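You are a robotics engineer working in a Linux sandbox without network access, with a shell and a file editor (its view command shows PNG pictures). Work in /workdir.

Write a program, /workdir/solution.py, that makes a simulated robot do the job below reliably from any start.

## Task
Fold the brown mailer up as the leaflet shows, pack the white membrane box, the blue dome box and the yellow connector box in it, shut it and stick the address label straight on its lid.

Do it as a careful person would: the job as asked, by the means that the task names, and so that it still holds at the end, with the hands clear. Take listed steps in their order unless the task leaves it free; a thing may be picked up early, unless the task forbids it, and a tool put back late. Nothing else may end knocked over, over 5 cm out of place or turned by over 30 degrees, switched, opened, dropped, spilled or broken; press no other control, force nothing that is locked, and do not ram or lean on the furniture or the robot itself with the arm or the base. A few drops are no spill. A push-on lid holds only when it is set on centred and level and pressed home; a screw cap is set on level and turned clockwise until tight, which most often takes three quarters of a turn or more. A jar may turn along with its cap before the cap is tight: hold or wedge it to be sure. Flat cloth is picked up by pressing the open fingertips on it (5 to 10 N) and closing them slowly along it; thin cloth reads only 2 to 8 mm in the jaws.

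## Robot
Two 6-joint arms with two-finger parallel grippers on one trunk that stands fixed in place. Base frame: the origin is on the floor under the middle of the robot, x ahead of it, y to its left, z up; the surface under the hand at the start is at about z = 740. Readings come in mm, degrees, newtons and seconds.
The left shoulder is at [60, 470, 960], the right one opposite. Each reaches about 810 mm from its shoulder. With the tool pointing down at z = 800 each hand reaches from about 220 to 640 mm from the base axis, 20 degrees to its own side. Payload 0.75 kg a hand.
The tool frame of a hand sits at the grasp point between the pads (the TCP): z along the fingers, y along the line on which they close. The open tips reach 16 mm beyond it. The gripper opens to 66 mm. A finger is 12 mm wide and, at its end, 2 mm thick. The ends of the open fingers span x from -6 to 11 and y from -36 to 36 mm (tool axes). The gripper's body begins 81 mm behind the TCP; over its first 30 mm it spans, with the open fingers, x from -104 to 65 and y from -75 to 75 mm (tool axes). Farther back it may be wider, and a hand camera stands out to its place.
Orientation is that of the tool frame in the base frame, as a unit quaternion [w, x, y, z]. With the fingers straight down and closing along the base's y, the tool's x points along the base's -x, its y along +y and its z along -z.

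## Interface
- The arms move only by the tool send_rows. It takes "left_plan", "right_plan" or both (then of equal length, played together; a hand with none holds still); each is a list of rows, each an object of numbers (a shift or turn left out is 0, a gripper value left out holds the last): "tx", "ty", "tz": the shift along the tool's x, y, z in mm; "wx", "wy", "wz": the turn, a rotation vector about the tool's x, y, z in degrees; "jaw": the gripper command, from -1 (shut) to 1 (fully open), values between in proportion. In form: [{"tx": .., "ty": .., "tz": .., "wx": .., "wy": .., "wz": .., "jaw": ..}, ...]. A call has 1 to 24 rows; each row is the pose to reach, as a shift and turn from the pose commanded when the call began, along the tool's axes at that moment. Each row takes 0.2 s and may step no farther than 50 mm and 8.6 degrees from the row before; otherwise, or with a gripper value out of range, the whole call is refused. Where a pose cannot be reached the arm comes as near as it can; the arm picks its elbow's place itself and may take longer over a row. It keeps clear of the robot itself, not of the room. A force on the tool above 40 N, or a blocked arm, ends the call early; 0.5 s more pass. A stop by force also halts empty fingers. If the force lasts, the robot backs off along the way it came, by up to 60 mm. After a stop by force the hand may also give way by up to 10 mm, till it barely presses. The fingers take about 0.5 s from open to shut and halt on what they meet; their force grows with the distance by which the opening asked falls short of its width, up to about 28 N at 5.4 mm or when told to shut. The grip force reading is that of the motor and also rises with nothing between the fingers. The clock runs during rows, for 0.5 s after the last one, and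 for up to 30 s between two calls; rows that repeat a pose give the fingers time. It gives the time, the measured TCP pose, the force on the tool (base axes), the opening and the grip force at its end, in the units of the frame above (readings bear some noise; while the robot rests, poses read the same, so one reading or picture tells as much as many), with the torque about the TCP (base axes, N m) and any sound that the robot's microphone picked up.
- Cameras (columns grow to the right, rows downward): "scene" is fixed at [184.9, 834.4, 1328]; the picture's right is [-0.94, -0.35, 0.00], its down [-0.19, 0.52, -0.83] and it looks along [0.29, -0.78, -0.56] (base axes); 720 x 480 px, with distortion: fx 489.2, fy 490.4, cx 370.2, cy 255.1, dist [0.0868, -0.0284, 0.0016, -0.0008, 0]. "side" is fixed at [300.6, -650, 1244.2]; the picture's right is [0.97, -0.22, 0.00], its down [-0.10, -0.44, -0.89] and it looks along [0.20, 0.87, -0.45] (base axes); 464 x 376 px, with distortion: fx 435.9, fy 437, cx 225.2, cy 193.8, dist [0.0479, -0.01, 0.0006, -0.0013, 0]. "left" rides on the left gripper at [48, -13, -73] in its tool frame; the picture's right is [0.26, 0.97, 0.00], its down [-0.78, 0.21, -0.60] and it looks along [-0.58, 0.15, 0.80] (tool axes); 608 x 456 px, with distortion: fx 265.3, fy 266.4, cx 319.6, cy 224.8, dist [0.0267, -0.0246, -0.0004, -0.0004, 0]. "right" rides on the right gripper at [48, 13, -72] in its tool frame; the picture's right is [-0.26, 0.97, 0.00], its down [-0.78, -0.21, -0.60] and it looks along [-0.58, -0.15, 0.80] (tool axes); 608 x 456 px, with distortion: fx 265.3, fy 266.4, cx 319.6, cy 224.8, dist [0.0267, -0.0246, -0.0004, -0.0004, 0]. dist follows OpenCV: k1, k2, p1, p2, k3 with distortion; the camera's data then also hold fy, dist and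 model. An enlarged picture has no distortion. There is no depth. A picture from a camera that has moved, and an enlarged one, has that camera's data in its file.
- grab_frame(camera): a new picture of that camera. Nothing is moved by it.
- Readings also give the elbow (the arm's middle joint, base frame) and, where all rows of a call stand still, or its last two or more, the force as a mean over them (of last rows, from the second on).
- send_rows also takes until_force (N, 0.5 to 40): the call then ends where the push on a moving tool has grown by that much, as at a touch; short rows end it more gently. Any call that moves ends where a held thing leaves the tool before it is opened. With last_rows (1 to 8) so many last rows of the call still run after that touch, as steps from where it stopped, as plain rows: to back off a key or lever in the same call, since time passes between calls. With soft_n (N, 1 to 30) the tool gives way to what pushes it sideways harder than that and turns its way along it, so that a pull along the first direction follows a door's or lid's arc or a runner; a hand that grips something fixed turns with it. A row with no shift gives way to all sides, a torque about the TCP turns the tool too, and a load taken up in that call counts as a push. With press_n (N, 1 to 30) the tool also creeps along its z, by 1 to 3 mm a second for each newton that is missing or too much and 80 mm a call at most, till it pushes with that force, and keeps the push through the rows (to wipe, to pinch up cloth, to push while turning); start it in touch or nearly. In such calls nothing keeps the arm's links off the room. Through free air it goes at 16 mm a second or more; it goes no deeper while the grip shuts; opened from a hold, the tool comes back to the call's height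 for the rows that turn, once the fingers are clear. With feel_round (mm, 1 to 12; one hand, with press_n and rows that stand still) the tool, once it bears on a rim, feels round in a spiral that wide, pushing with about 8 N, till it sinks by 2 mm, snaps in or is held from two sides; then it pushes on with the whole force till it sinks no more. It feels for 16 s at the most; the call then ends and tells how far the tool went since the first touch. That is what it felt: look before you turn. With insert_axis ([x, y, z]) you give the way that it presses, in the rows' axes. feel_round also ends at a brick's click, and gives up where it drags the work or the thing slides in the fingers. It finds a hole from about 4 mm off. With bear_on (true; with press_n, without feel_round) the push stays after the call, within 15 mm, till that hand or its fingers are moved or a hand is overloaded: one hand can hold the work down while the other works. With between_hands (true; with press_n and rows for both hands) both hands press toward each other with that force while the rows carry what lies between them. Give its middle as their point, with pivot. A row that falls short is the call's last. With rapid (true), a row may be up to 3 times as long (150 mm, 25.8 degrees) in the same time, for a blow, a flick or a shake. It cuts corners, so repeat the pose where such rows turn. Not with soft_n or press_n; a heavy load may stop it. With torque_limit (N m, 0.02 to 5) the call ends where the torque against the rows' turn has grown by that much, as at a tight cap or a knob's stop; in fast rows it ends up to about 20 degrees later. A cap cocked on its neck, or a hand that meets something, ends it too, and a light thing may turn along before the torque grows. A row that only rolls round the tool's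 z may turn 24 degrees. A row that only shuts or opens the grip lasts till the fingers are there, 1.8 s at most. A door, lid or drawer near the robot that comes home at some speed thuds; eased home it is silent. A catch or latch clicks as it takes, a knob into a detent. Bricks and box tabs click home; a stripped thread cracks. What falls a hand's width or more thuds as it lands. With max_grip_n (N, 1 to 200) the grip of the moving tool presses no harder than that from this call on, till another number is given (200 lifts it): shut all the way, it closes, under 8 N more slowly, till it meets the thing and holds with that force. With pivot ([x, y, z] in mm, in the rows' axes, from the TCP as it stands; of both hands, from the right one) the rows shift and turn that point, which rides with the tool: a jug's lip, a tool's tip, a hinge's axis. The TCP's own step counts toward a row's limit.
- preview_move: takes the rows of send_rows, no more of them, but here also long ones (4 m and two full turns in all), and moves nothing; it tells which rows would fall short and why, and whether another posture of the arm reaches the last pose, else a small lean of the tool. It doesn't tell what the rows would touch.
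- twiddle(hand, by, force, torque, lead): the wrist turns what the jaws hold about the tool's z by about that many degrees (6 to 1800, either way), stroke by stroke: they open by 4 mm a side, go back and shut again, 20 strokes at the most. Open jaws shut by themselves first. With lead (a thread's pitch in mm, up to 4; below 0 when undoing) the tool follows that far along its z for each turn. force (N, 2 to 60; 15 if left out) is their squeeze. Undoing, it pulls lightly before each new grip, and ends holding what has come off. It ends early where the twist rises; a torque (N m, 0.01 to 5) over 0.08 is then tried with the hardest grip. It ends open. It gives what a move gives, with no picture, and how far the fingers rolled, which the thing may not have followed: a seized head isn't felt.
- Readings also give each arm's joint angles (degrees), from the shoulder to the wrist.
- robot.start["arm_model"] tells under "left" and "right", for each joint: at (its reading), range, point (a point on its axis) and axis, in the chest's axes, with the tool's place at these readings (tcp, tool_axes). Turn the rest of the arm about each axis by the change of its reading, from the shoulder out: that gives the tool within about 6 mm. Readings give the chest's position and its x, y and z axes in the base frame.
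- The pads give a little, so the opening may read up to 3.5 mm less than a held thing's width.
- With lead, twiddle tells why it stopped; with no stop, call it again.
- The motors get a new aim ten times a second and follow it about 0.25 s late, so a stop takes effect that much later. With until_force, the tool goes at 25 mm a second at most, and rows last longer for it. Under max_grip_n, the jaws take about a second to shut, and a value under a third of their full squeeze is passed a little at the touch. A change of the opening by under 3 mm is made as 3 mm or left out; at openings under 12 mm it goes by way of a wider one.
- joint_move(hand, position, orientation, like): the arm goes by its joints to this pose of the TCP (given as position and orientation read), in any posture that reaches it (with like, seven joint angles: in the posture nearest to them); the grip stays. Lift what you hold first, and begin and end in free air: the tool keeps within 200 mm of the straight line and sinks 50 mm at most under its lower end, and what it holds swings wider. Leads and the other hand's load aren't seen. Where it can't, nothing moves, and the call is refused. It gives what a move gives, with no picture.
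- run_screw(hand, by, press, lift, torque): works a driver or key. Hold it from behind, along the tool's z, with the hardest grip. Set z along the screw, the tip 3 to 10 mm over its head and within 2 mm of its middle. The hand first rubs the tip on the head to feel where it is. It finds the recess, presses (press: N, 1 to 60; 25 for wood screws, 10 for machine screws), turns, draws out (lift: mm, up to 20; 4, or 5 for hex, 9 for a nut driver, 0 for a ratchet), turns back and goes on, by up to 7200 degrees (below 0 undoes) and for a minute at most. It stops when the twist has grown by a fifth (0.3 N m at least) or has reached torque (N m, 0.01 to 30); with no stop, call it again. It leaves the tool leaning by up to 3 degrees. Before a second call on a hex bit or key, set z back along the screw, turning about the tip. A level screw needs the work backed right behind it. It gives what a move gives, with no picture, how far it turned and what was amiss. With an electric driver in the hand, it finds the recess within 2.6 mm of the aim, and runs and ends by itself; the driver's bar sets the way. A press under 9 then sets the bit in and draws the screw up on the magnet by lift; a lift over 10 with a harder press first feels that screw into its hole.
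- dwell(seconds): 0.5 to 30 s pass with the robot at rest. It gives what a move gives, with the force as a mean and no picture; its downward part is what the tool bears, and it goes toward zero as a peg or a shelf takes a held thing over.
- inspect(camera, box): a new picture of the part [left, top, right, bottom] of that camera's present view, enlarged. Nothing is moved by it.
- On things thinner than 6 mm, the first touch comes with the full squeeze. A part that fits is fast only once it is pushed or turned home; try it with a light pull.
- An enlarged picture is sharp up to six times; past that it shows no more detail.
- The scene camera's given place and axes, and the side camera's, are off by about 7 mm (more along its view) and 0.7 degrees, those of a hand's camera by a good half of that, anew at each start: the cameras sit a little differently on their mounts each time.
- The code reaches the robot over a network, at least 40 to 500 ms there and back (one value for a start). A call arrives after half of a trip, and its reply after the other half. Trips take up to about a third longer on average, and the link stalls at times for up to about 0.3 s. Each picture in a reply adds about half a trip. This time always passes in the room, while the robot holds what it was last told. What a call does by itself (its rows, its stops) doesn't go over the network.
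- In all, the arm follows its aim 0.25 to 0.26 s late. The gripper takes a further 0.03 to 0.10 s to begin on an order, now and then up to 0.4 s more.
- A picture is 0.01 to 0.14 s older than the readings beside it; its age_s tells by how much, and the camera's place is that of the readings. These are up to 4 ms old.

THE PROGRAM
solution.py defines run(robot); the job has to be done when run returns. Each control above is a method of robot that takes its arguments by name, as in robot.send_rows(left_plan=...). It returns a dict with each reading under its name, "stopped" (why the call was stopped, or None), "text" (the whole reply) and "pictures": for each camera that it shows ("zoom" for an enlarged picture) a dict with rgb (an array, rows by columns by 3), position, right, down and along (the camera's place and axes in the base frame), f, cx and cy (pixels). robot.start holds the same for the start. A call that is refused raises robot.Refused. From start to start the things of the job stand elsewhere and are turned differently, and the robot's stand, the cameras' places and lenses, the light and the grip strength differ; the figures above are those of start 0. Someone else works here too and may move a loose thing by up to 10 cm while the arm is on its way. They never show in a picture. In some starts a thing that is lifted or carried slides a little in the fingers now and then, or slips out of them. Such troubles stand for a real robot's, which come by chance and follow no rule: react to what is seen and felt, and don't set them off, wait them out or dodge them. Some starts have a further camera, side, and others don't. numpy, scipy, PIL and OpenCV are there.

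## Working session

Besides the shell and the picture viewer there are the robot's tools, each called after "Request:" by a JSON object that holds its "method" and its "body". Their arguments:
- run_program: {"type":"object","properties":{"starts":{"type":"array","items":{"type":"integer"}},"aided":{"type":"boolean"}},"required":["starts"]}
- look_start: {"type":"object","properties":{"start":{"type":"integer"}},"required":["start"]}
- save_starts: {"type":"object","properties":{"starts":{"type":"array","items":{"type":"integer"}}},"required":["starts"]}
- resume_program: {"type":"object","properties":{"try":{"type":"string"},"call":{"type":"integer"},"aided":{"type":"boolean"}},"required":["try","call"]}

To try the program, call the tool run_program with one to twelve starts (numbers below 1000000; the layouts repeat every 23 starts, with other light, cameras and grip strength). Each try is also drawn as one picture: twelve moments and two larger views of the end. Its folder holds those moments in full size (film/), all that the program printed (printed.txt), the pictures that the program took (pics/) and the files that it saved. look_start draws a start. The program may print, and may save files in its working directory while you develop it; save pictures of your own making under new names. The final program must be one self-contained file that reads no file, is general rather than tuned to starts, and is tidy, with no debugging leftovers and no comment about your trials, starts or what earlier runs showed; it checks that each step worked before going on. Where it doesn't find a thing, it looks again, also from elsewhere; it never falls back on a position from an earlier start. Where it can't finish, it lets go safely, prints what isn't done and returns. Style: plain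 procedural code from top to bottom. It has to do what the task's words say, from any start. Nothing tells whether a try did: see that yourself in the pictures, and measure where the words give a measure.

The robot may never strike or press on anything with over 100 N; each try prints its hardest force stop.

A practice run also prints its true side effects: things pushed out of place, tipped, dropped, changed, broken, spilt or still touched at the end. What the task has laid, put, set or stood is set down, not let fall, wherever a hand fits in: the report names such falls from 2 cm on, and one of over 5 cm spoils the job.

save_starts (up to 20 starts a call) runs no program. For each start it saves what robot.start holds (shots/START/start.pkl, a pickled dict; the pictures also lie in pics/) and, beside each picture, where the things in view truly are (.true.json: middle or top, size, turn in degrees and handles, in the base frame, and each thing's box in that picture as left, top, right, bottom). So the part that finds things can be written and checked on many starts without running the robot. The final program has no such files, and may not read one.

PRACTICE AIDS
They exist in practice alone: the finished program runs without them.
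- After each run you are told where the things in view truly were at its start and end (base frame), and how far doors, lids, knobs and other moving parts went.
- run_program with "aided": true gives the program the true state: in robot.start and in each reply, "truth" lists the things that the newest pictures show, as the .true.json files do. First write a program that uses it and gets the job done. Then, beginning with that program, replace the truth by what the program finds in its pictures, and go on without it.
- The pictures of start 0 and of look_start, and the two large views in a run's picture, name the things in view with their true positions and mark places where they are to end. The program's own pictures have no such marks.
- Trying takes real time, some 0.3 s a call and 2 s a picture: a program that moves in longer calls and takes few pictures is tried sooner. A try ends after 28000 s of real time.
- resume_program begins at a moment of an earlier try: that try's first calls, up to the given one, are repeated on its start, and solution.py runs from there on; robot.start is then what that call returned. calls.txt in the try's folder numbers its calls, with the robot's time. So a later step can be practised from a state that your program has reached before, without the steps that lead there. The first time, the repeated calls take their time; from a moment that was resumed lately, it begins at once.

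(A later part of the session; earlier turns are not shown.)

```bash
cd /workdir && ls && wc -l src/*.py && cat src/1_arm.py
```

```text
__pycache__
dev
main.py
pics
runs
shots
solution.py
src
start0
tmp
  292 src/1_arm.py
  446 src/2_sight.py
  923 src/3_job.py
 1661 total
"""Fold the brown mailer, pack the three boxes in it, shut it and stick the label on.

Lengths are in mm, angles in degrees and forces in N. A pose is a 4 x 4 matrix; a hand's
pose is that of the point between its finger ends. The mailer's frame lies under the
middle of its base, with x to the right and y toward the lid.
"""
import itertools
import re
from contextlib import suppress

import cv2
import numpy as np
from scipy.spatial.transform import Rotation

LEFT, RIGHT = HANDS = ('left', 'right')
OTHER = {LEFT: RIGHT, RIGHT: LEFT}
SIDE = {LEFT: -1, RIGHT: 1}
TABLE = 740
S = {}  # all that is known of the robot and the things


class Trouble(Exception):
    """A step did not work."""


# ---------------------------------------------------------------- geometry

inv, norm = np.linalg.inv, np.linalg.norm


def cos(a):
    return np.cos(np.radians(a))


def sin(a):
    return np.sin(np.radians(a))


def wrap(a, period=360):
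    return (a + period / 2) % period - period / 2


def unit(v):
    return np.asarray(v, float) / norm(v)


def heading(v):
    return np.degrees(np.arctan2(v[1], v[0]))


def toward(a):
    return np.array([cos(a), sin(a), 0])


def rot(x=0, y=0, z=0):
    """The rotation with this rotation vector."""
    return cv2.Rodrigues(np.radians([float(x), y, z]))[0]


def turn_of(R):
    return Rotation.from_matrix(R[:3, :3]).as_rotvec(degrees=True)


def pose(p=(0, 0, 0), R=np.eye(3)):
    T = np.eye(4)
    T[:3, :3], T[:3, 3] = R, p
    return T


def flat(x, y, yaw, z=TABLE):
    return pose((x, y, z), rot(z=yaw))


def apply(T, p):
    return np.asarray(p, float) @ T[:3, :3].T + T[:3, 3]


def up(T, z):
    return pose((0, 0, z)) @ T


def back(T, d):
    return T @ pose((0, 0, -d))


def mix(A, B, f):
    return pose(A[:3, 3] + f * (B - A)[:3, 3], A[:3, :3] @ rot(*f * turn_of(inv(A) @ B)))


def tool(h, p, body, jaw, aside=0):
    """A pose with the hand's body and its jaws along these directions, and p so far aside along the jaws.

    All is written for the right hand and is mirrored in x for the left one.
    """
    z = -unit(body)
    y = unit(jaw - z * (z @ jaw))
    T = pose(p - aside * y, np.c_[np.cross(y, z), y, z])
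    return T if h == RIGHT else np.diag([-1, 1, 1, 1]) @ T @ np.diag([1, -1, 1, 1])


# ---------------------------------------------------------------- the arms

SHOULDER = {LEFT: np.array([60., 470, 960]), RIGHT: np.array([60., -470, 960])}
UPPER_ARM = np.array([59.55, 0, 300])
CRANK = heading(UPPER_ARM[::-2])
FOREARM, WRIST = 300, 199.8
TIP = pose((4, 0, 16.5))  # from the TCP
FRICTION = np.array([.12, .75, .52, .25, .3, .15])  # by which the joints trail
STIFFNESS = np.array([62, 231, 244, 89, 124, 20])  # N m per radian


def links(h, q):
    """The frames of the upper arm, the forearm and the TCP."""
    s = SIDE[h]
    upper = pose(SHOULDER[h], rot(z=s * q[0]) @ rot(y=q[1]))
    fore = upper @ pose(UPPER_ARM, rot(y=q[2] - 90))
    wrist = fore @ pose((FOREARM, 0, 0), rot(x=s * q[3]) @ rot(y=q[4]) @ rot(x=s * q[5]))
    return upper, fore, wrist @ pose((WRIST, 0, 0), rot(y=90))


def forward(h, q):
    return links(h, q)[2] @ TIP


def reach(h, T):
    """From the shoulder to the wrist."""
    return apply(T @ inv(TIP), (0, 0, -WRIST)) - SHOULDER[h]


def inverse(h, T, near=np.zeros(6)):
    w, a, b = reach(h, T), norm(UPPER_ARM), FOREARM
    d = min(norm(w), a + b - 1e-6)
    at_shoulder = np.degrees(np.arccos((a * a + d * d - b * b) / (2 * a * d)))
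    at_elbow = np.degrees(np.arccos((a * a + b * b - d * d) / (2 * a * b)))
    shoulder = heading((w[2], norm(w[:2]))) - at_shoulder - CRANK
    elbow = 180 - at_elbow + CRANK
    R = (rot(z=heading(w)) @ rot(y=shoulder + elbow - 90)).T @ T[:3, :3] @ rot(y=-90)
    q = np.r_[heading(w), shoulder, elbow, Rotation.from_matrix(R).as_euler('XYX', degrees=True)]
    q[[0, 3, 5]] *= SIDE[h]
    return near + wrap(q - near)


def give(h, q, force):
    """How far the joints yield to a force at the finger ends."""
    p = forward(h, q)[:3, 3]
    levers = np.array([forward(h, q + d)[:3, 3] - p for d in np.eye(6) * .01]) / np.radians(10)
    return np.degrees(levers @ force / STIFFNESS)


def sag(h, q):
    """How far the joints yield to the arm's own weight."""
    upper, fore = sin(q[1] + CRANK), sin(q[1] + q[2])
    return np.r_[0, .75 * upper + .55 * fore, .6 * fore, give(h, q, (0, 0, -3))[3:5], 0]


def joints(h):
    w, x, y, z = S['reply'][h + '_orientation']
    T = pose(S['reply'][h + '_position'], Rotation.from_quat((x, y, z, w)).as_matrix())
    return inverse(h, T @ TIP, np.delete(S['reply'][h + '_joint angles'], 2))


def opening(h):
    return S['reply'][h + '_gripper_width']


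def tip(h):
    """Where the hand truly is."""
    return forward(h, joints(h) + S['offset'][h])


def aim(h, T):
    """The TCP command under which the hand rests at a pose, and its joint angles there."""
    q = inverse(h, T, joints(h)) - S['offset'][h]
    return forward(h, q - sag(h, q)) @ inv(TIP), q


def anchor(h):
    """Command the hand's goal outright, so that its commanded pose is known."""
    C, q = aim(h, S['goal'][h])
    x, y, z, w = Rotation.from_matrix(C[:3, :3]).as_quat().tolist()
    with suppress(S['robot'].Refused):
        S['reply'] = S['robot'].joint_move(hand=h, position=C[:3, 3].tolist(), orientation=[w, x, y, z],
                                           like=np.insert(q, 2, 0).tolist())
        S['command'][h] = C
        S['adrift'].discard(h)


def row(start, end):
    D = inv(start) @ end
    return dict(zip(('tx', 'ty', 'tz', 'wx', 'wy', 'wz'), np.r_[D[:3, 3], turn_of(D)].tolist()))


def possible(h, goals):
    reply = S['robot'].preview_move(**{h + '_plan': [row(S['command'][h], aim(h, T)[0]) for T in goals]})
    return 'short by' not in reply['text']


def span(A, B, shift, turn):
    return max(norm((B - A)[:3, 3]) / shift, norm(turn_of(inv(A) @ B)) / turn)


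def commands(h, path, push, ramp):
    """TCP commands that take the soft arm along the path while its push grows to the given one."""
    before, S['push'][h] = S['push'][h], push
    last, found = joints(h), []
    if norm(before) > 5:
        last = inverse(h, S['goal'][h], last) - S['offset'][h]
    for k, T in enumerate(path, 1):
        q = inverse(h, T, last) - S['offset'][h]
        S['way'][h] = np.clip(S['way'][h] * (norm(push) <= 5) + (q - last) / .12, -1, 1)
        force = before + (push - before) * min(k / ramp, 1)
        found.append(forward(h, q - sag(h, q) + FRICTION * S['way'][h] + give(h, q, force)) @ inv(TIP))
        last = q
    S['goal'][h] = path[-1]
    return found


def send(**arguments):
    """Send rows, and tell why they were not played out, if so."""
    try:
        reply = S['reply'] = S['robot'].send_rows(**arguments)
    except S['robot'].Refused as refusal:
        return str(refusal)
    return reply['stopped'] or next((key for key in reply if 'out of reach' in key), None)


def play(paths, jaws, pushes, jolts=0, **options):
    """Send each hand along its path, a pose a row; its opening and push go evenly to the given ones."""
    n = max(map(len, paths.values()))
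    pushes = {h: np.array(pushes.get(h, S['push'][h]), float) for h in paths}
    total = n + any(norm(push) > 5 for push in pushes.values())
    plans = {h: commands(h, path + path[-1:] * (total - len(path)), pushes[h], n) for h, path in paths.items()}
    widths = {h: np.interp(np.arange(total) + 1, [0, n], [opening(h), jaws[h]]) for h in jaws}
    for first in range(0, total, 24):
        rows, rapid = {}, False
        for h, plan in plans.items():
            start, rows[h + '_plan'] = S['command'][h], []
            for k, C in enumerate(plan[first:first + 24], first):
                jaw = {'jaw': float(np.clip(widths[h][k] / 33 - 1, -1, 1))} if h in jaws else {}
                rows[h + '_plan'].append({**row(start, C), **jaw})
                rapid |= bool(span(S['command'][h], C, 49, 8.5) > 1)
                S['command'][h] = C
        why = send(**rows, **options, rapid=rapid)
        if not why:
            continue
        for h in HANDS:
            S['command'][h] = forward(h, joints(h) - sag(h, joints(h))) @ inv(TIP)
            S['adrift'].add(h)
        # Card that folds between the jaws reads as a lost hold, and card that slips off them as a blow.
        near = all(norm((S['goal'][h] - tip(h))[:, 3]) < 35 for h in paths)
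        jolt = 'force' in why and (near or total > n) and jolts < 2
        if jolt or 'held thing' in why:
            at = re.search(r'row (\d+)', why)
            done = first + (int(at.group(1)) - 1 if at else 23)
            rest = {h: paths[h][done:] or paths[h][-1:] if h in paths else [S['goal'][h]] for h in HANDS}
            return play(rest, jaws, {h: (1 - .15 * jolt) * push for h, push in pushes.items()}, jolts + jolt)
        for h in HANDS:
            S['goal'][h], S['push'][h] = tip(h), np.zeros(3)
        raise Trouble(why)


def line(h, goals, speed=200, turn=60):
    """Poses, one a row, that lead through the goals at the given speeds."""
    goals = [S['goal'][h]] + goals
    times = np.cumsum([0] + [span(A, B, speed, turn) + 1e-6 for A, B in zip(goals, goals[1:])])
    n = int(np.ceil(times[-1] / .2))
    places = np.interp(np.arange(1, n + 1) / n * times[-1], times, np.arange(len(goals))) - 1e-9
    return [mix(goals[int(a)], goals[int(a) + 1], a % 1) for a in places]


def step(h, path, jaw=None, push=None, grip=None):
    """Play a path with one hand."""
    play({h: path}, {} if jaw is None else {h: jaw}, {} if push is None else {h: push},
         **({'max_grip_n': grip} if grip else {}))


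def move(h, *goals, speed=200, turn=60, **how):
    step(h, line(h, list(goals), speed, turn), **how)


def swing(h, T, *then, **how):
    """Go through free air to a pose that may be turned far, the way round that the wrist allows."""
    if h in S['adrift']:
        anchor(h)
    A = S['goal'][h]
    a, b = inverse(h, A, joints(h)), inverse(h, T)
    way = [pose((A + f * (T - A))[:3, 3], forward(h, a + f * (b - a))[:3, :3]) for f in np.arange(1, 13) / 12]
    move(h, *way, *then, speed=250, turn=100, **how)


def wait(seconds):
    S['reply'] = S['robot'].dwell(seconds=seconds)
```

```bash
cd /workdir && sed -n 1,520p src/3_job.py
```

```text
# ---------------------------------------------------------------- small moves

X, Y, Z = np.eye(3)
SLACK = np.zeros(3)


def at(h, p, body, jaw, aside=0):
    """A hand's pose, given in the mailer's frame."""
    return S[MAILER] @ tool(h, p, body, jaw, aside)


def on(h, panel, angles, p, body, jaw=Z, aside=0):
    """A hand's pose, given from the middle of the card in the flat blank and folded along with a panel."""
    return S[MAILER] @ frames(angles)[panel] @ pose(1.5 * Z) @ tool(h, p, body, jaw, aside)


def spot(panel, angles, p):
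    return apply(frames(angles)[panel], p + 1.5 * Z)


def force(x, y, z):
    return S[MAILER][:3, :3] @ (x, y, z)


def stay(h, rows=2, **how):
    step(h, [S['goal'][h]] * rows, **how)


def rise(h, height, **how):
    move(h, up(S['goal'][h], height), **how)


def bear(h, T, newtons, jaw=0):
    """Come down on a spot and bear on it."""
    swing(h, up(T, 70), up(T, 8), jaw=jaw, grip=200)
    move(h, T, speed=20)
    step(h, [tip(h)], push=-newtons * Z)


def lift_off(h):
    step(h, [up(S['goal'][h], z) for z in (2, 8)], push=SLACK)
    rise(h, 62)


def leaning(p):
    """A pose of the left hand at p, leaning as little as its reach and the robot's trunk allow."""
    inward = unit((SHOULDER[LEFT] - p) * (1, 1, 0))
    poses = [tool(RIGHT, p, k * inward + (max(300 - p[0], 0) / 250, .15, 1), Y) for k in np.arange(0, .7, .05)]
    return next((T for T in poses if norm(reach(LEFT, T)) < 520), poses[-1])


def slide(start, end, newtons):
    """Bear on a thing and draw it over the table."""
    path = [leaning(p) for p in np.linspace(start, end, 5)]
    bear(LEFT, path[0], newtons)
    move(LEFT, *path, speed=90, push=3.3 * unit(end - start) - newtons * Z)
    lift_off(LEFT)


def pinch(h, what):
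    stay(h, 3, jaw=0, grip=200)
    if opening(h) < 1:
        raise Trouble(f'the {h} hand missed the {what}')


# ---------------------------------------------------------------- clearing the table

ROOM = flat(382, 175, 0)  # the middle of the room in which the blank is turned


def from_shoulder(p):
    return norm(p[..., :2] - SHOULDER[LEFT][:2], axis=-1)


def within_reach(p, margin=0):
    return (from_shoulder(p) < 572 - margin) & (p[..., 0] > 275 + margin)


def grasp(T):
    """The left hand's pose on a box."""
    return pose(T[:3, 3] + 4 * Z, rot(z=wrap(heading(T[:, 0]) + 45, 180) - 45) @ rot(y=180))


def holds(name):
    return abs(opening(LEFT) - SHAPES[name]['width']) < 5


def approach(name):
    """Bring the left hand over a box and see it from there."""
    for _ in range(4):
        before = S[name]
        p = before[:3, 3]
        swing(LEFT, up(grasp(before), 85) if within_reach(p) else vantage(LEFT, p, 0, 60 * (p[0] > 350), 260), jaw=66)
        if not locate(name, [snap(LEFT)], TABLE, before):
            rise(LEFT, 150)
            find(name, TABLE)
        elif norm((S[name] - before)[:, 3]) < 15:
            return
    raise Trouble(f'the {name} does not stay in its place')


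def clearance(name):
    """For each cell of the map, how far it is from all but this box and the bare table."""
    return distance_from(~S['bare'] + sum(footprint(other) for other in (MAILER, *BOXES) if other != name))


def footprint(name):
    mask = np.zeros(MAP.shape[:2], np.uint8)
    for F, panel in zip(frames(S['angles'], name).values(), SHAPES[name]['panels'].values()):
        outline = apply(S[name] @ F, [(x, y, 0) for x, y in panel[3]])[:, :2]
        cv2.fillPoly(mask, [np.int32((outline - MAP[0, 0]) / CELL * 16)], 1, shift=4)
    return mask


def distance_from(mask):
    return CELL * cv2.distanceTransform(np.uint8(mask == 0), cv2.DIST_L2, 5)


def fetch(name):
    """Slide a box that lies too far off into reach, by the shortest free way."""
    start = S[name][:3, 3] + 16 * Z
    gap = clearance(name) - SHAPES[name]['length'] / 2 - 5
    ends = MAP[within_reach(MAP, 25) & ~within_reach(MAP, 50)]
    ways = start[:2] + np.linspace(.2, 1, 9)[:, None] * (ends - start[:2])[:, None]
    cost = norm(ends - start[:2], axis=1) + 10 * np.maximum(5 - sample(gap, (ways - MAP[0, 0]) / CELL, -99), 0).mean(1)
    slide(start, np.r_[ends[cost.argmin()], start[2]], 8)


def pick(name):
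    for _ in range(5):
        approach(name)
        if not within_reach(S[name][:, 3]):
            fetch(name)
            S[name] = flat(*S['goal'][LEFT][:2, 3], heading(S[name][:, 0]))
            continue
        T, width = grasp(S[name]), SHAPES[name]['width']
        swing(LEFT, up(T, 60), up(T, 25), jaw=width + 16, grip=15)
        move(LEFT, T, speed=50)
        stay(LEFT, 5, jaw=width - 12)
        if holds(name):
            S['taken'][LEFT] = T
            return
        stay(LEFT, jaw=width + 16)
        rise(LEFT, 85)
    raise Trouble(f'the {name} cannot be picked up')


def in_the_way(name):
    p = S[name][:3, 3]
    return footprint(name)[around(ROOM, 228)].any() or p[1] < ROOM[1, 3] + 100 or not within_reach(p, 7)


def park(name):
    """Put a box down at the side, within reach and clear of the folding."""
    pick(name)
    size = np.ones((SHAPES[name]['width'] // CELL, SHAPES[name]['length'] // CELL))
    gap = cv2.erode(np.minimum(clearance(name), distance_from(around(ROOM, 220))), size)
    cost = norm(MAP - (590, 400), axis=-1) + 50 * np.maximum(24 - gap, 0)
    cells = within_reach(MAP, 25) & (MAP[..., 1] < 490)
    place = flat(*MAP[cells][cost[cells].argmin()], 0)
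    move(LEFT, up(S['goal'][LEFT], 28), up(grasp(place), 28), up(grasp(place), 8), up(grasp(place), .5), speed=150)
    arrived = holds(name)
    S['taken'].clear()
    stay(LEFT, jaw=SHAPES[name]['width'] + 16)
    rise(LEFT, 85, jaw=66)
    if not (arrived and locate(name, [snap(LEFT)], TABLE, place)):
        find(name, TABLE)


def take_stock():
    """Find the things, and the bare table between them."""
    views = calibrate()
    for name, z in ((LABEL, FEEDER), *((name, TABLE) for name in BOXES)):
        if not locate(name, views, z):
            find(name, z)
    bare = cv2.medianBlur(chart(views, lambda view: tint(view, 'bare'), TABLE), 5) > -.2
    S['bare'] = bare | (distance_from(sum(footprint(name) for name in (MAILER, *BOXES))) < 24)


def watch():
    """Have the right hand's camera overlook the room."""
    swing(RIGHT, vantage(RIGHT, apply(ROOM, (25, 75, 0)), 20, 480, 330), jaw=66)


def clear_table():
    swing(RIGHT, overhead(RIGHT, 330, 400))
    for _ in range(8):
        names = list(filter(in_the_way, BOXES))
        if not names:
            return
        park(min(names, key=lambda name: from_shoulder(S[name][:, 3])))
    raise Trouble('the boxes are still in the way')


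# ---------------------------------------------------------------- the flat blank

FEEDER = TABLE + 75
STATION = flat(345, 195, -90)
# A point on each edge panel's crease, the heading in which the panel lies from there, and its width.
EDGES = {'left inner': (-149, 20, 180, 46), 'right inner': (149, -20, 0, 46),
         'front': (-30, -48.5, -90, 49), 'tuck': (-25, 191, 90, 41.6)}


def astride(edge, inset, height, tilt, width, lean=0):
    """A pose with the jaws across a crease, the inner finger so far inside it and the hand tilted inward."""
    x, y, outward, _ = edge
    s = -np.sign(lean) or np.sign(cos(heading(S[MAILER][:, 0]) + outward - 60))
    return S[MAILER] @ flat(x, y, outward, 0) @ tool(RIGHT, (-inset, 0, height + 5 * abs(lean)), (-sin(tilt), lean, cos(tilt)),
                                                    (s * cos(tilt), 0, s * sin(tilt)), -s * width / 2)


def middle_of(T):
    return (T @ PIVOT)[:3, 3]


def draw(goal):
    """Slide the blank until its middle lies at the goal."""
    for _ in range(5):
        middle = middle_of(S[MAILER])
        ahead = 70 * unit((SHOULDER[LEFT] - middle) * (1, 1, 0)) + 3 * Z
        swing(LEFT, up(leaning(middle + ahead), 120), jaw=66)
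        look()
        middle = middle_of(S[MAILER])
        if norm(middle - goal) < 22:
            return
        slide(middle + ahead, goal + ahead, 14)
        S[MAILER] = pose(goal - middle) @ S[MAILER]
    raise Trouble('the blank does not follow the hand')


def prise(name, least=28):
    """Raise an edge panel off the table: one finger bears on the card inside the crease, the other squeezes its rim."""
    edge = EDGES[name]
    wide = edge[3]
    inset = min(62 - wide, 14)
    home = middle_of(S[MAILER])
    S['angles'].setdefault(name, 0)

    def hand(height, tilt, width, slip=0):
        return astride(edge, inset + slip, height, tilt, width)

    for _ in range(9):
        swing(LEFT, hand(70, 0, 66), jaw=66, grip=12 if 'inner' in name else 17)
        look({name: 0}, {name: 20}, {name: 40})
        angle = S['angles'][name]
        if angle > least:
            return
        if norm(middle_of(S[MAILER]) - home) > 45:
            draw(home)
        if norm((hand(70, 0, 66) - S['goal'][LEFT])[:, 3]) > 25:
            continue
        tilt = -2.5 if angle < 5 else 0
        move(LEFT, hand(50, tilt, 66), hand(10, tilt, 66))
        step(LEFT, [hand(z, tilt, 66) for z in (7, 4, 3.5)])
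        stay(LEFT, 1, push=-18 * Z)
        step(LEFT, [hand(3.5, tilt, 65), hand(3.5, tilt, 64)], jaw=wide - 4 - angle / 2)
        arc = [hand(3.5 + 2 * sin(t), t, inset * cos(t) + np.sqrt(wide ** 2 - (inset * sin(t)) ** 2) - angle / 5, t / 10)
               for t in (14, 28, 42)]
        move(LEFT, *arc, turn=42, push=force(*-2 * toward(edge[2])) - 25 * Z)
        width = min(opening(LEFT) + 4, 66)
        step(LEFT, [hand(5, 38, width, 4), hand(5, 32, width, 4)], jaw=width, push=-5 * Z)
        move(LEFT, hand(3.5, -3, 66, 4), jaw=66, turn=30)  # a finger that is lifted aslant may hook the card
        lift_off(LEFT)
    raise Trouble(f'the {name} panel does not come up')


def seize(name, edge, lean=0):
    """Close the left hand on a raised panel, which stands it up between the fingers."""
    for least in (28, 34, 37):
        if lean:
            look({name: 30})
        else:
            prise(name, least)
        swing(LEFT, astride(edge, 10, 70, -3, 64, lean), astride(edge, 10, 12, -3, 64, lean), jaw=64, grip=12)
        move(LEFT, astride(edge, 10, 3, 0, 64, lean), speed=25)
        stay(LEFT, push=-18 * Z)
        move(LEFT, astride(edge, 10, 3, 3, 40, lean), astride(edge, 10, 3, 3, 16, lean), jaw=16, speed=10)
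        move(LEFT, astride(edge, 0, 6, 0, 0, lean), jaw=0, push=-2 * Z, speed=8, grip=200)
        if 1 < opening(LEFT) < 6 and norm((S['goal'][LEFT] - tip(LEFT))[:, 3]) < 12:
            S['angles'][name] = 88
            return
        stay(LEFT, jaw=64, push=SLACK)
        rise(LEFT, 70)
    raise Trouble(f'the {name} panel cannot be gripped')


def release(name):
    S['angles'][name] = 48
    move(LEFT, astride(EDGES[name], 6, 7, 0, 50), jaw=50, speed=20, push=SLACK)
    move(LEFT, astride(EDGES[name], 14, 70, 0, 66), jaw=66)
    look({name: 38})


def lay_ready():
    """Turn the blank by its edge panels until its front faces the robot."""
    draw(apply(ROOM, (0, -20, 0)))
    watch()
    for _ in range(5):
        yaw = heading(S[MAILER][:, 0])
        if span(S[MAILER], STATION, 14, 7) < 1:
            return
        strokes = {name: np.clip(wrap(-90 - yaw), -5 - a, 132 - a) for name in EDGES
                   for a in [wrap(yaw + EDGES[name][2])] if 5 < a < 132}
        name = max(strokes, key=lambda name: abs(strokes[name]))
        seize(name, EDGES[name])
        turn = strokes[name] + wrap(yaw - heading(S[MAILER][:, 0]))
        start = S[MAILER] @ PIVOT
        end = pose(middle_of(STATION), rot(z=turn) @ start[:3, :3])
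        move(LEFT, *[mix(start, end, f) @ inv(start) @ S['goal'][LEFT] for f in np.arange(1, 9) / 8], speed=120, push=SLACK)
        S[MAILER] = end @ inv(PIVOT)
        release(name)
    raise Trouble('the blank cannot be turned')


def raise_edges():
    for name in ('left inner', 'right inner'):
        if S['angles'].get(name, 0) < 35:
            prise(name, 32)
    if S['angles'].get('front', 0) < 38:
        seize('front', EDGES['front'])
        S[MAILER] = flat(352, 210, -90)
        move(LEFT, astride(EDGES['front'], 0, 6, 0, 0), speed=100)
        release('front')


# ---------------------------------------------------------------- the long walls

def back_wall():
    """Lead the back wall over by the tuck flap and press it down so far that it springs back upright."""
    def lead(wall, lid=0, tuck=None):
        tuck = np.interp(wall, (0, 90, 150), (90, 8, -8)) if tuck is None else tuck
        return on(LEFT, 'tuck', {'back': wall, 'lid': lid, 'tuck': tuck}, (25, 195, 0), Y)

    def holder(*p):
        return at(RIGHT, p, (.4, -.31, 1), (-1, -.08, 0))

    def presser(wall, lid):
        return at(RIGHT, spot('lid', {'back': wall, 'lid': lid}, (25, 108, -3)), (.5, 0, 1), -X)

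    seize('tuck', EDGES['tuck'])
    S[MAILER] = flat(350, 135, -90)
    move(LEFT, astride(EDGES['tuck'], 0, 6, 0, 0), speed=120)
    look()
    swing(RIGHT, holder(150, -25, 130))
    bear(RIGHT, holder(76, -26, 3), 18)
    for part in ((10, 25), (40, 55, 70), (85, 100), (110, 117)):
        move(LEFT, *map(lead, part), speed=70, push=force(0, -2 * sin(part[-1]), 2 * cos(part[-1]) - 2))
    play({LEFT: [lead(117)], RIGHT: [up(S['goal'][RIGHT], z) for z in (2, 8)]}, {}, {LEFT: -3 * Z, RIGHT: SLACK})
    move(RIGHT, holder(140, -30, 50), holder(200, -25, 110))
    S[MAILER] = mix(S[MAILER], flat(418, 100, -90), .4)
    move(LEFT, lead(128), lead(135), speed=70)
    S[MAILER] = flat(418, 100, -90)
    S['angles'].update(back=138, lid=26, tuck=-20)
    move(LEFT, lead(135, 10, -10), lead(138, 26, -20), speed=70)
    look()

    swing(RIGHT, at(RIGHT, (150, 40, 130), (.42, 0, 1), -X))
    move(RIGHT, up(presser(138, 26), 60), up(presser(138, 26), 8))
    for wall, lid, newtons in ((141, 22, 12), (146, 17, 20), (150, 12, 21), (152, 10, 19), (152, 10, 16)):
        T = presser(wall, lid)
        if wall > 141:  # the ears, which meet the side flaps, yield slowly
            T[2, 3] = max(T[2, 3], tip(RIGHT)[2, 3] - 3.5)
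        play({RIGHT: [mix(S['goal'][RIGHT], T, f) for f in (.3, .6, .8, 1, 1)], LEFT: [lead(wall, lid, 144 - wall - lid)]},
             {}, {RIGHT: force(0, -newtons / 10, -newtons), LEFT: SLACK})
    wait(2)
    S['angles'].update({'back': 135, 'lid': 0, 'tuck': 0, 'left back ear': -35, 'right back ear': -35})
    play({RIGHT: line(RIGHT, [presser(150, 0), presser(138, 0), up(presser(138, 0), 10)], 25),
          LEFT: line(LEFT, [lead(150, 0, -10), lead(140, 0, -8), lead(135, 0, -6)], 45)}, {}, {RIGHT: SLACK, LEFT: -Z})
    move(RIGHT, up(presser(135, 0), 60), at(RIGHT, (200, 30, 130), (.42, 0, 1), -X))
    S['angles'].update(back=92, tuck=20)
    move(LEFT, lead(120), lead(108), lead(96), speed=100, push=SLACK)
    stay(LEFT, jaw=40)
    move(LEFT, back(lead(96), 60), at(LEFT, (120, -40, 240), (.1, -.1, 1), -Y))
    look({'back': 80, 'tuck': 30})
    if S['angles']['back'] < 78:
        raise Trouble('the back wall springs back')


def front_hold(h, height, tilt=-8):
    return astride((-55 if h == LEFT else 45, -48.5, -90, 49), 0, height, tilt, 0, .25 * SIDE[h])


def let_go(h):
    S['holder'] = None
    stay(h, 1, push=SLACK)
    step(h, [up(S['goal'][h], z) for z in (4, 8)], jaw=30)
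    rise(h, 100)


def peer(h):
    swing(h, at(h, (210, -20, 150), (.8, 0, 1), -X), jaw=66)


def front_wall():
    """Stand the front wall up and hold the mailer down by it."""
    edge = (-55, -48.5, -90, 49)
    swing(LEFT, astride(edge, 10, 150, -3, 64, -.25), jaw=64)
    seize('front', edge, -.25)
    S[MAILER] = flat(364, 132, -90)
    move(LEFT, front_hold(LEFT, 6), speed=100)
    move(LEFT, front_hold(LEFT, 5), push=-15 * Z)
    S['holder'] = LEFT
    peer(RIGHT)
    look({'front': 80})


def change_hands():
    """Pass the front wall to the right hand."""
    swing(RIGHT, front_hold(RIGHT, 150), jaw=66)
    look()
    move(RIGHT, front_hold(RIGHT, 70), jaw=40)
    move(RIGHT, front_hold(RIGHT, 6), speed=120)
    pinch(RIGHT, 'front wall')
    let_go(LEFT)
    move(LEFT, at(LEFT, (170, -60, 150), (.2, -.1, 1), Y))
    S[MAILER] = flat(380, 40, -79)
    move(RIGHT, front_hold(RIGHT, 6), speed=100)
    move(RIGHT, front_hold(RIGHT, 5), push=-15 * Z)
    S['holder'] = RIGHT
    peer(LEFT)
    look()


def steady_for(h):
    """Have the other hand hold the front wall while this one works on its side."""
    if not S['holder']:
        swing(RIGHT, at(RIGHT, (200, 30, 130), (.42, 0, 1), -X))
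        front_wall()
    if S['holder'] == h:
        change_hands()


# ---------------------------------------------------------------- the sides

def fold_ear(h, wall):
    """Sweep an ear inward, with shut fingers, almost flat against its wall."""
    s, name = (1 if wall == 'back' else -1), f'{h} {wall} ear'
    start = int(np.clip(S['angles'].get(name, 0), -45, 40))

    def hand(p, k=0):
        if wall == 'front':
            return at(h, p, (.15, -.05 - .2 * k, 1), X)
        return at(h, p, (.82 + k * (.14 if h == LEFT else -.25), .05 - .44 * k, 1), toward(160 + 30 * min(k, 1)))

    def folded(angle):
        return {wall: 84 + 2 * s, f'right {wall} ear': angle, name: angle}

    def behind(angle):
        p = spot(f'right {wall} ear', folded(angle), (122, s * (61 + np.clip(angle, 0, 100) / 10), -7))
        return hand(p, np.interp(angle, (0, 80, 110, 168), (0, 1, 1, 1.3)))

    def push(angle):
        return force(*1.3 * frames(folded(angle))[name][:3, 2])

    y = s * max(62 - 44 * sin(start), 76)
    move(h, hand((150, y, 80)), hand((135, y, 20)), behind(min(start, 0) - 8), jaw=0, speed=120)
    S['angles'][name] = 90
    move(h, *map(behind, range(start, 61, 20)), push=push(60), speed=60)
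    move(h, *map(behind, (80, 100, 120, 149 + 19 * s)), push=push(130), speed=60)
    wait(2.5)
    move(h, behind(110), up(behind(95), 45), push=SLACK)


def fold_ears(h):
    steady_for(h)
    for wall, body, jaw in (('back', (.7, 0, 1), -X), ('front', (.25, -.1, 1), X)):
        name = f'{h} {wall} ear'
        for _ in range(4):
            before = S['angles'].get(name, 0)
            if before > 62:
                break
            swing(h, at(h, (170, -20, 110), body, jaw), jaw=0)
            fold_ear(h, wall)
            move(h, at(h, (170, -10, 110), body, jaw))
            stay(h, jaw=66)
            look({name: before}, {name: 55})
        else:
            raise Trouble(f'the {name} does not stay in')


def crease_side(h):
    """Break the creases of a side wall, the one at its top most of all."""
    def hand(outer, top, inner, out, off=0):
        angles = {f'{h} outer': outer, f'{h} top': top, f'{h} inner': inner}
        return on(h, f'{h} inner', angles, (149 + out, -8, off), (1, -.2, 0), -Z)

    steady_for(h)
    inward = force(-SIDE[h], 0, 0)
    T = at(h, (203, -8, 4), (.2, -.2, 1), X, 33)
    swing(h, up(T, 90), jaw=66, grip=200)
    move(h, T)
    move(h, hand(0, 0, 82, 10), jaw=0, speed=18)
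    if opening(h) < 1:
        raise Trouble(f'the {h} hand missed the side flap')
    move(h, hand(20, 0, 65, 12), hand(45, 0, 42, 12), hand(70, 0, 18, 12), hand(86, 0, 0, 12), speed=50, push=1.5 * inward)
    move(h, hand(76, 0, 0, 12, -34), jaw=50, push=SLACK, speed=60)
    move(h, hand(76, 0, 0, -9.5, -34), speed=50)
    move(h, hand(76, 0, 0, -9.5, -10), hand(80, 0, 0, -9.5), jaw=14, speed=40, push=inward)
    pinch(h, 'side wall')
    move(h, hand(72, 15, 0, -9.8), hand(60, 30, 0, -8.8), hand(40, 56, 0, -6.8), speed=50, push=-2 * inward - 2 * Z)
    move(h, hand(25, 74, 0, -5.8), hand(12, 88, 0, -4.8), hand(4, 97, 0, -3.8), speed=50, push=-3 * Z)
    wait(3)
    move(h, hand(30, 68, 0, -4), hand(55, 42, 0, -4), hand(86, 12, 0, -4), speed=70, push=1.5 * inward)
    wait(2)
    S['angles'].update({f'{h} outer': 48, f'{h} top': 40, f'{h} inner': 15})
    move(h, hand(70, 22, 0, -4), hand(48, 40, 0, -4), push=SLACK, speed=80)
    move(h, hand(48, 40, 0, 2, 3), jaw=40, speed=20)
    move(h, hand(48, 40, 0, 70, 3))


def right_walls():
    """Nudge the back wall upright by its lid, and turn the front wall upright."""
    def hand(*p):
        return at(LEFT, p, (.4, -.2, 1), X)

    def behind(angle):
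        return hand(*spot('back', {'back': angle}, (65, 220, -7)))

    swing(LEFT, hand(130, 0, 215), jaw=0)
    move(LEFT, hand(120, 115, 215), hand(65, 115, 205), behind(70))
```

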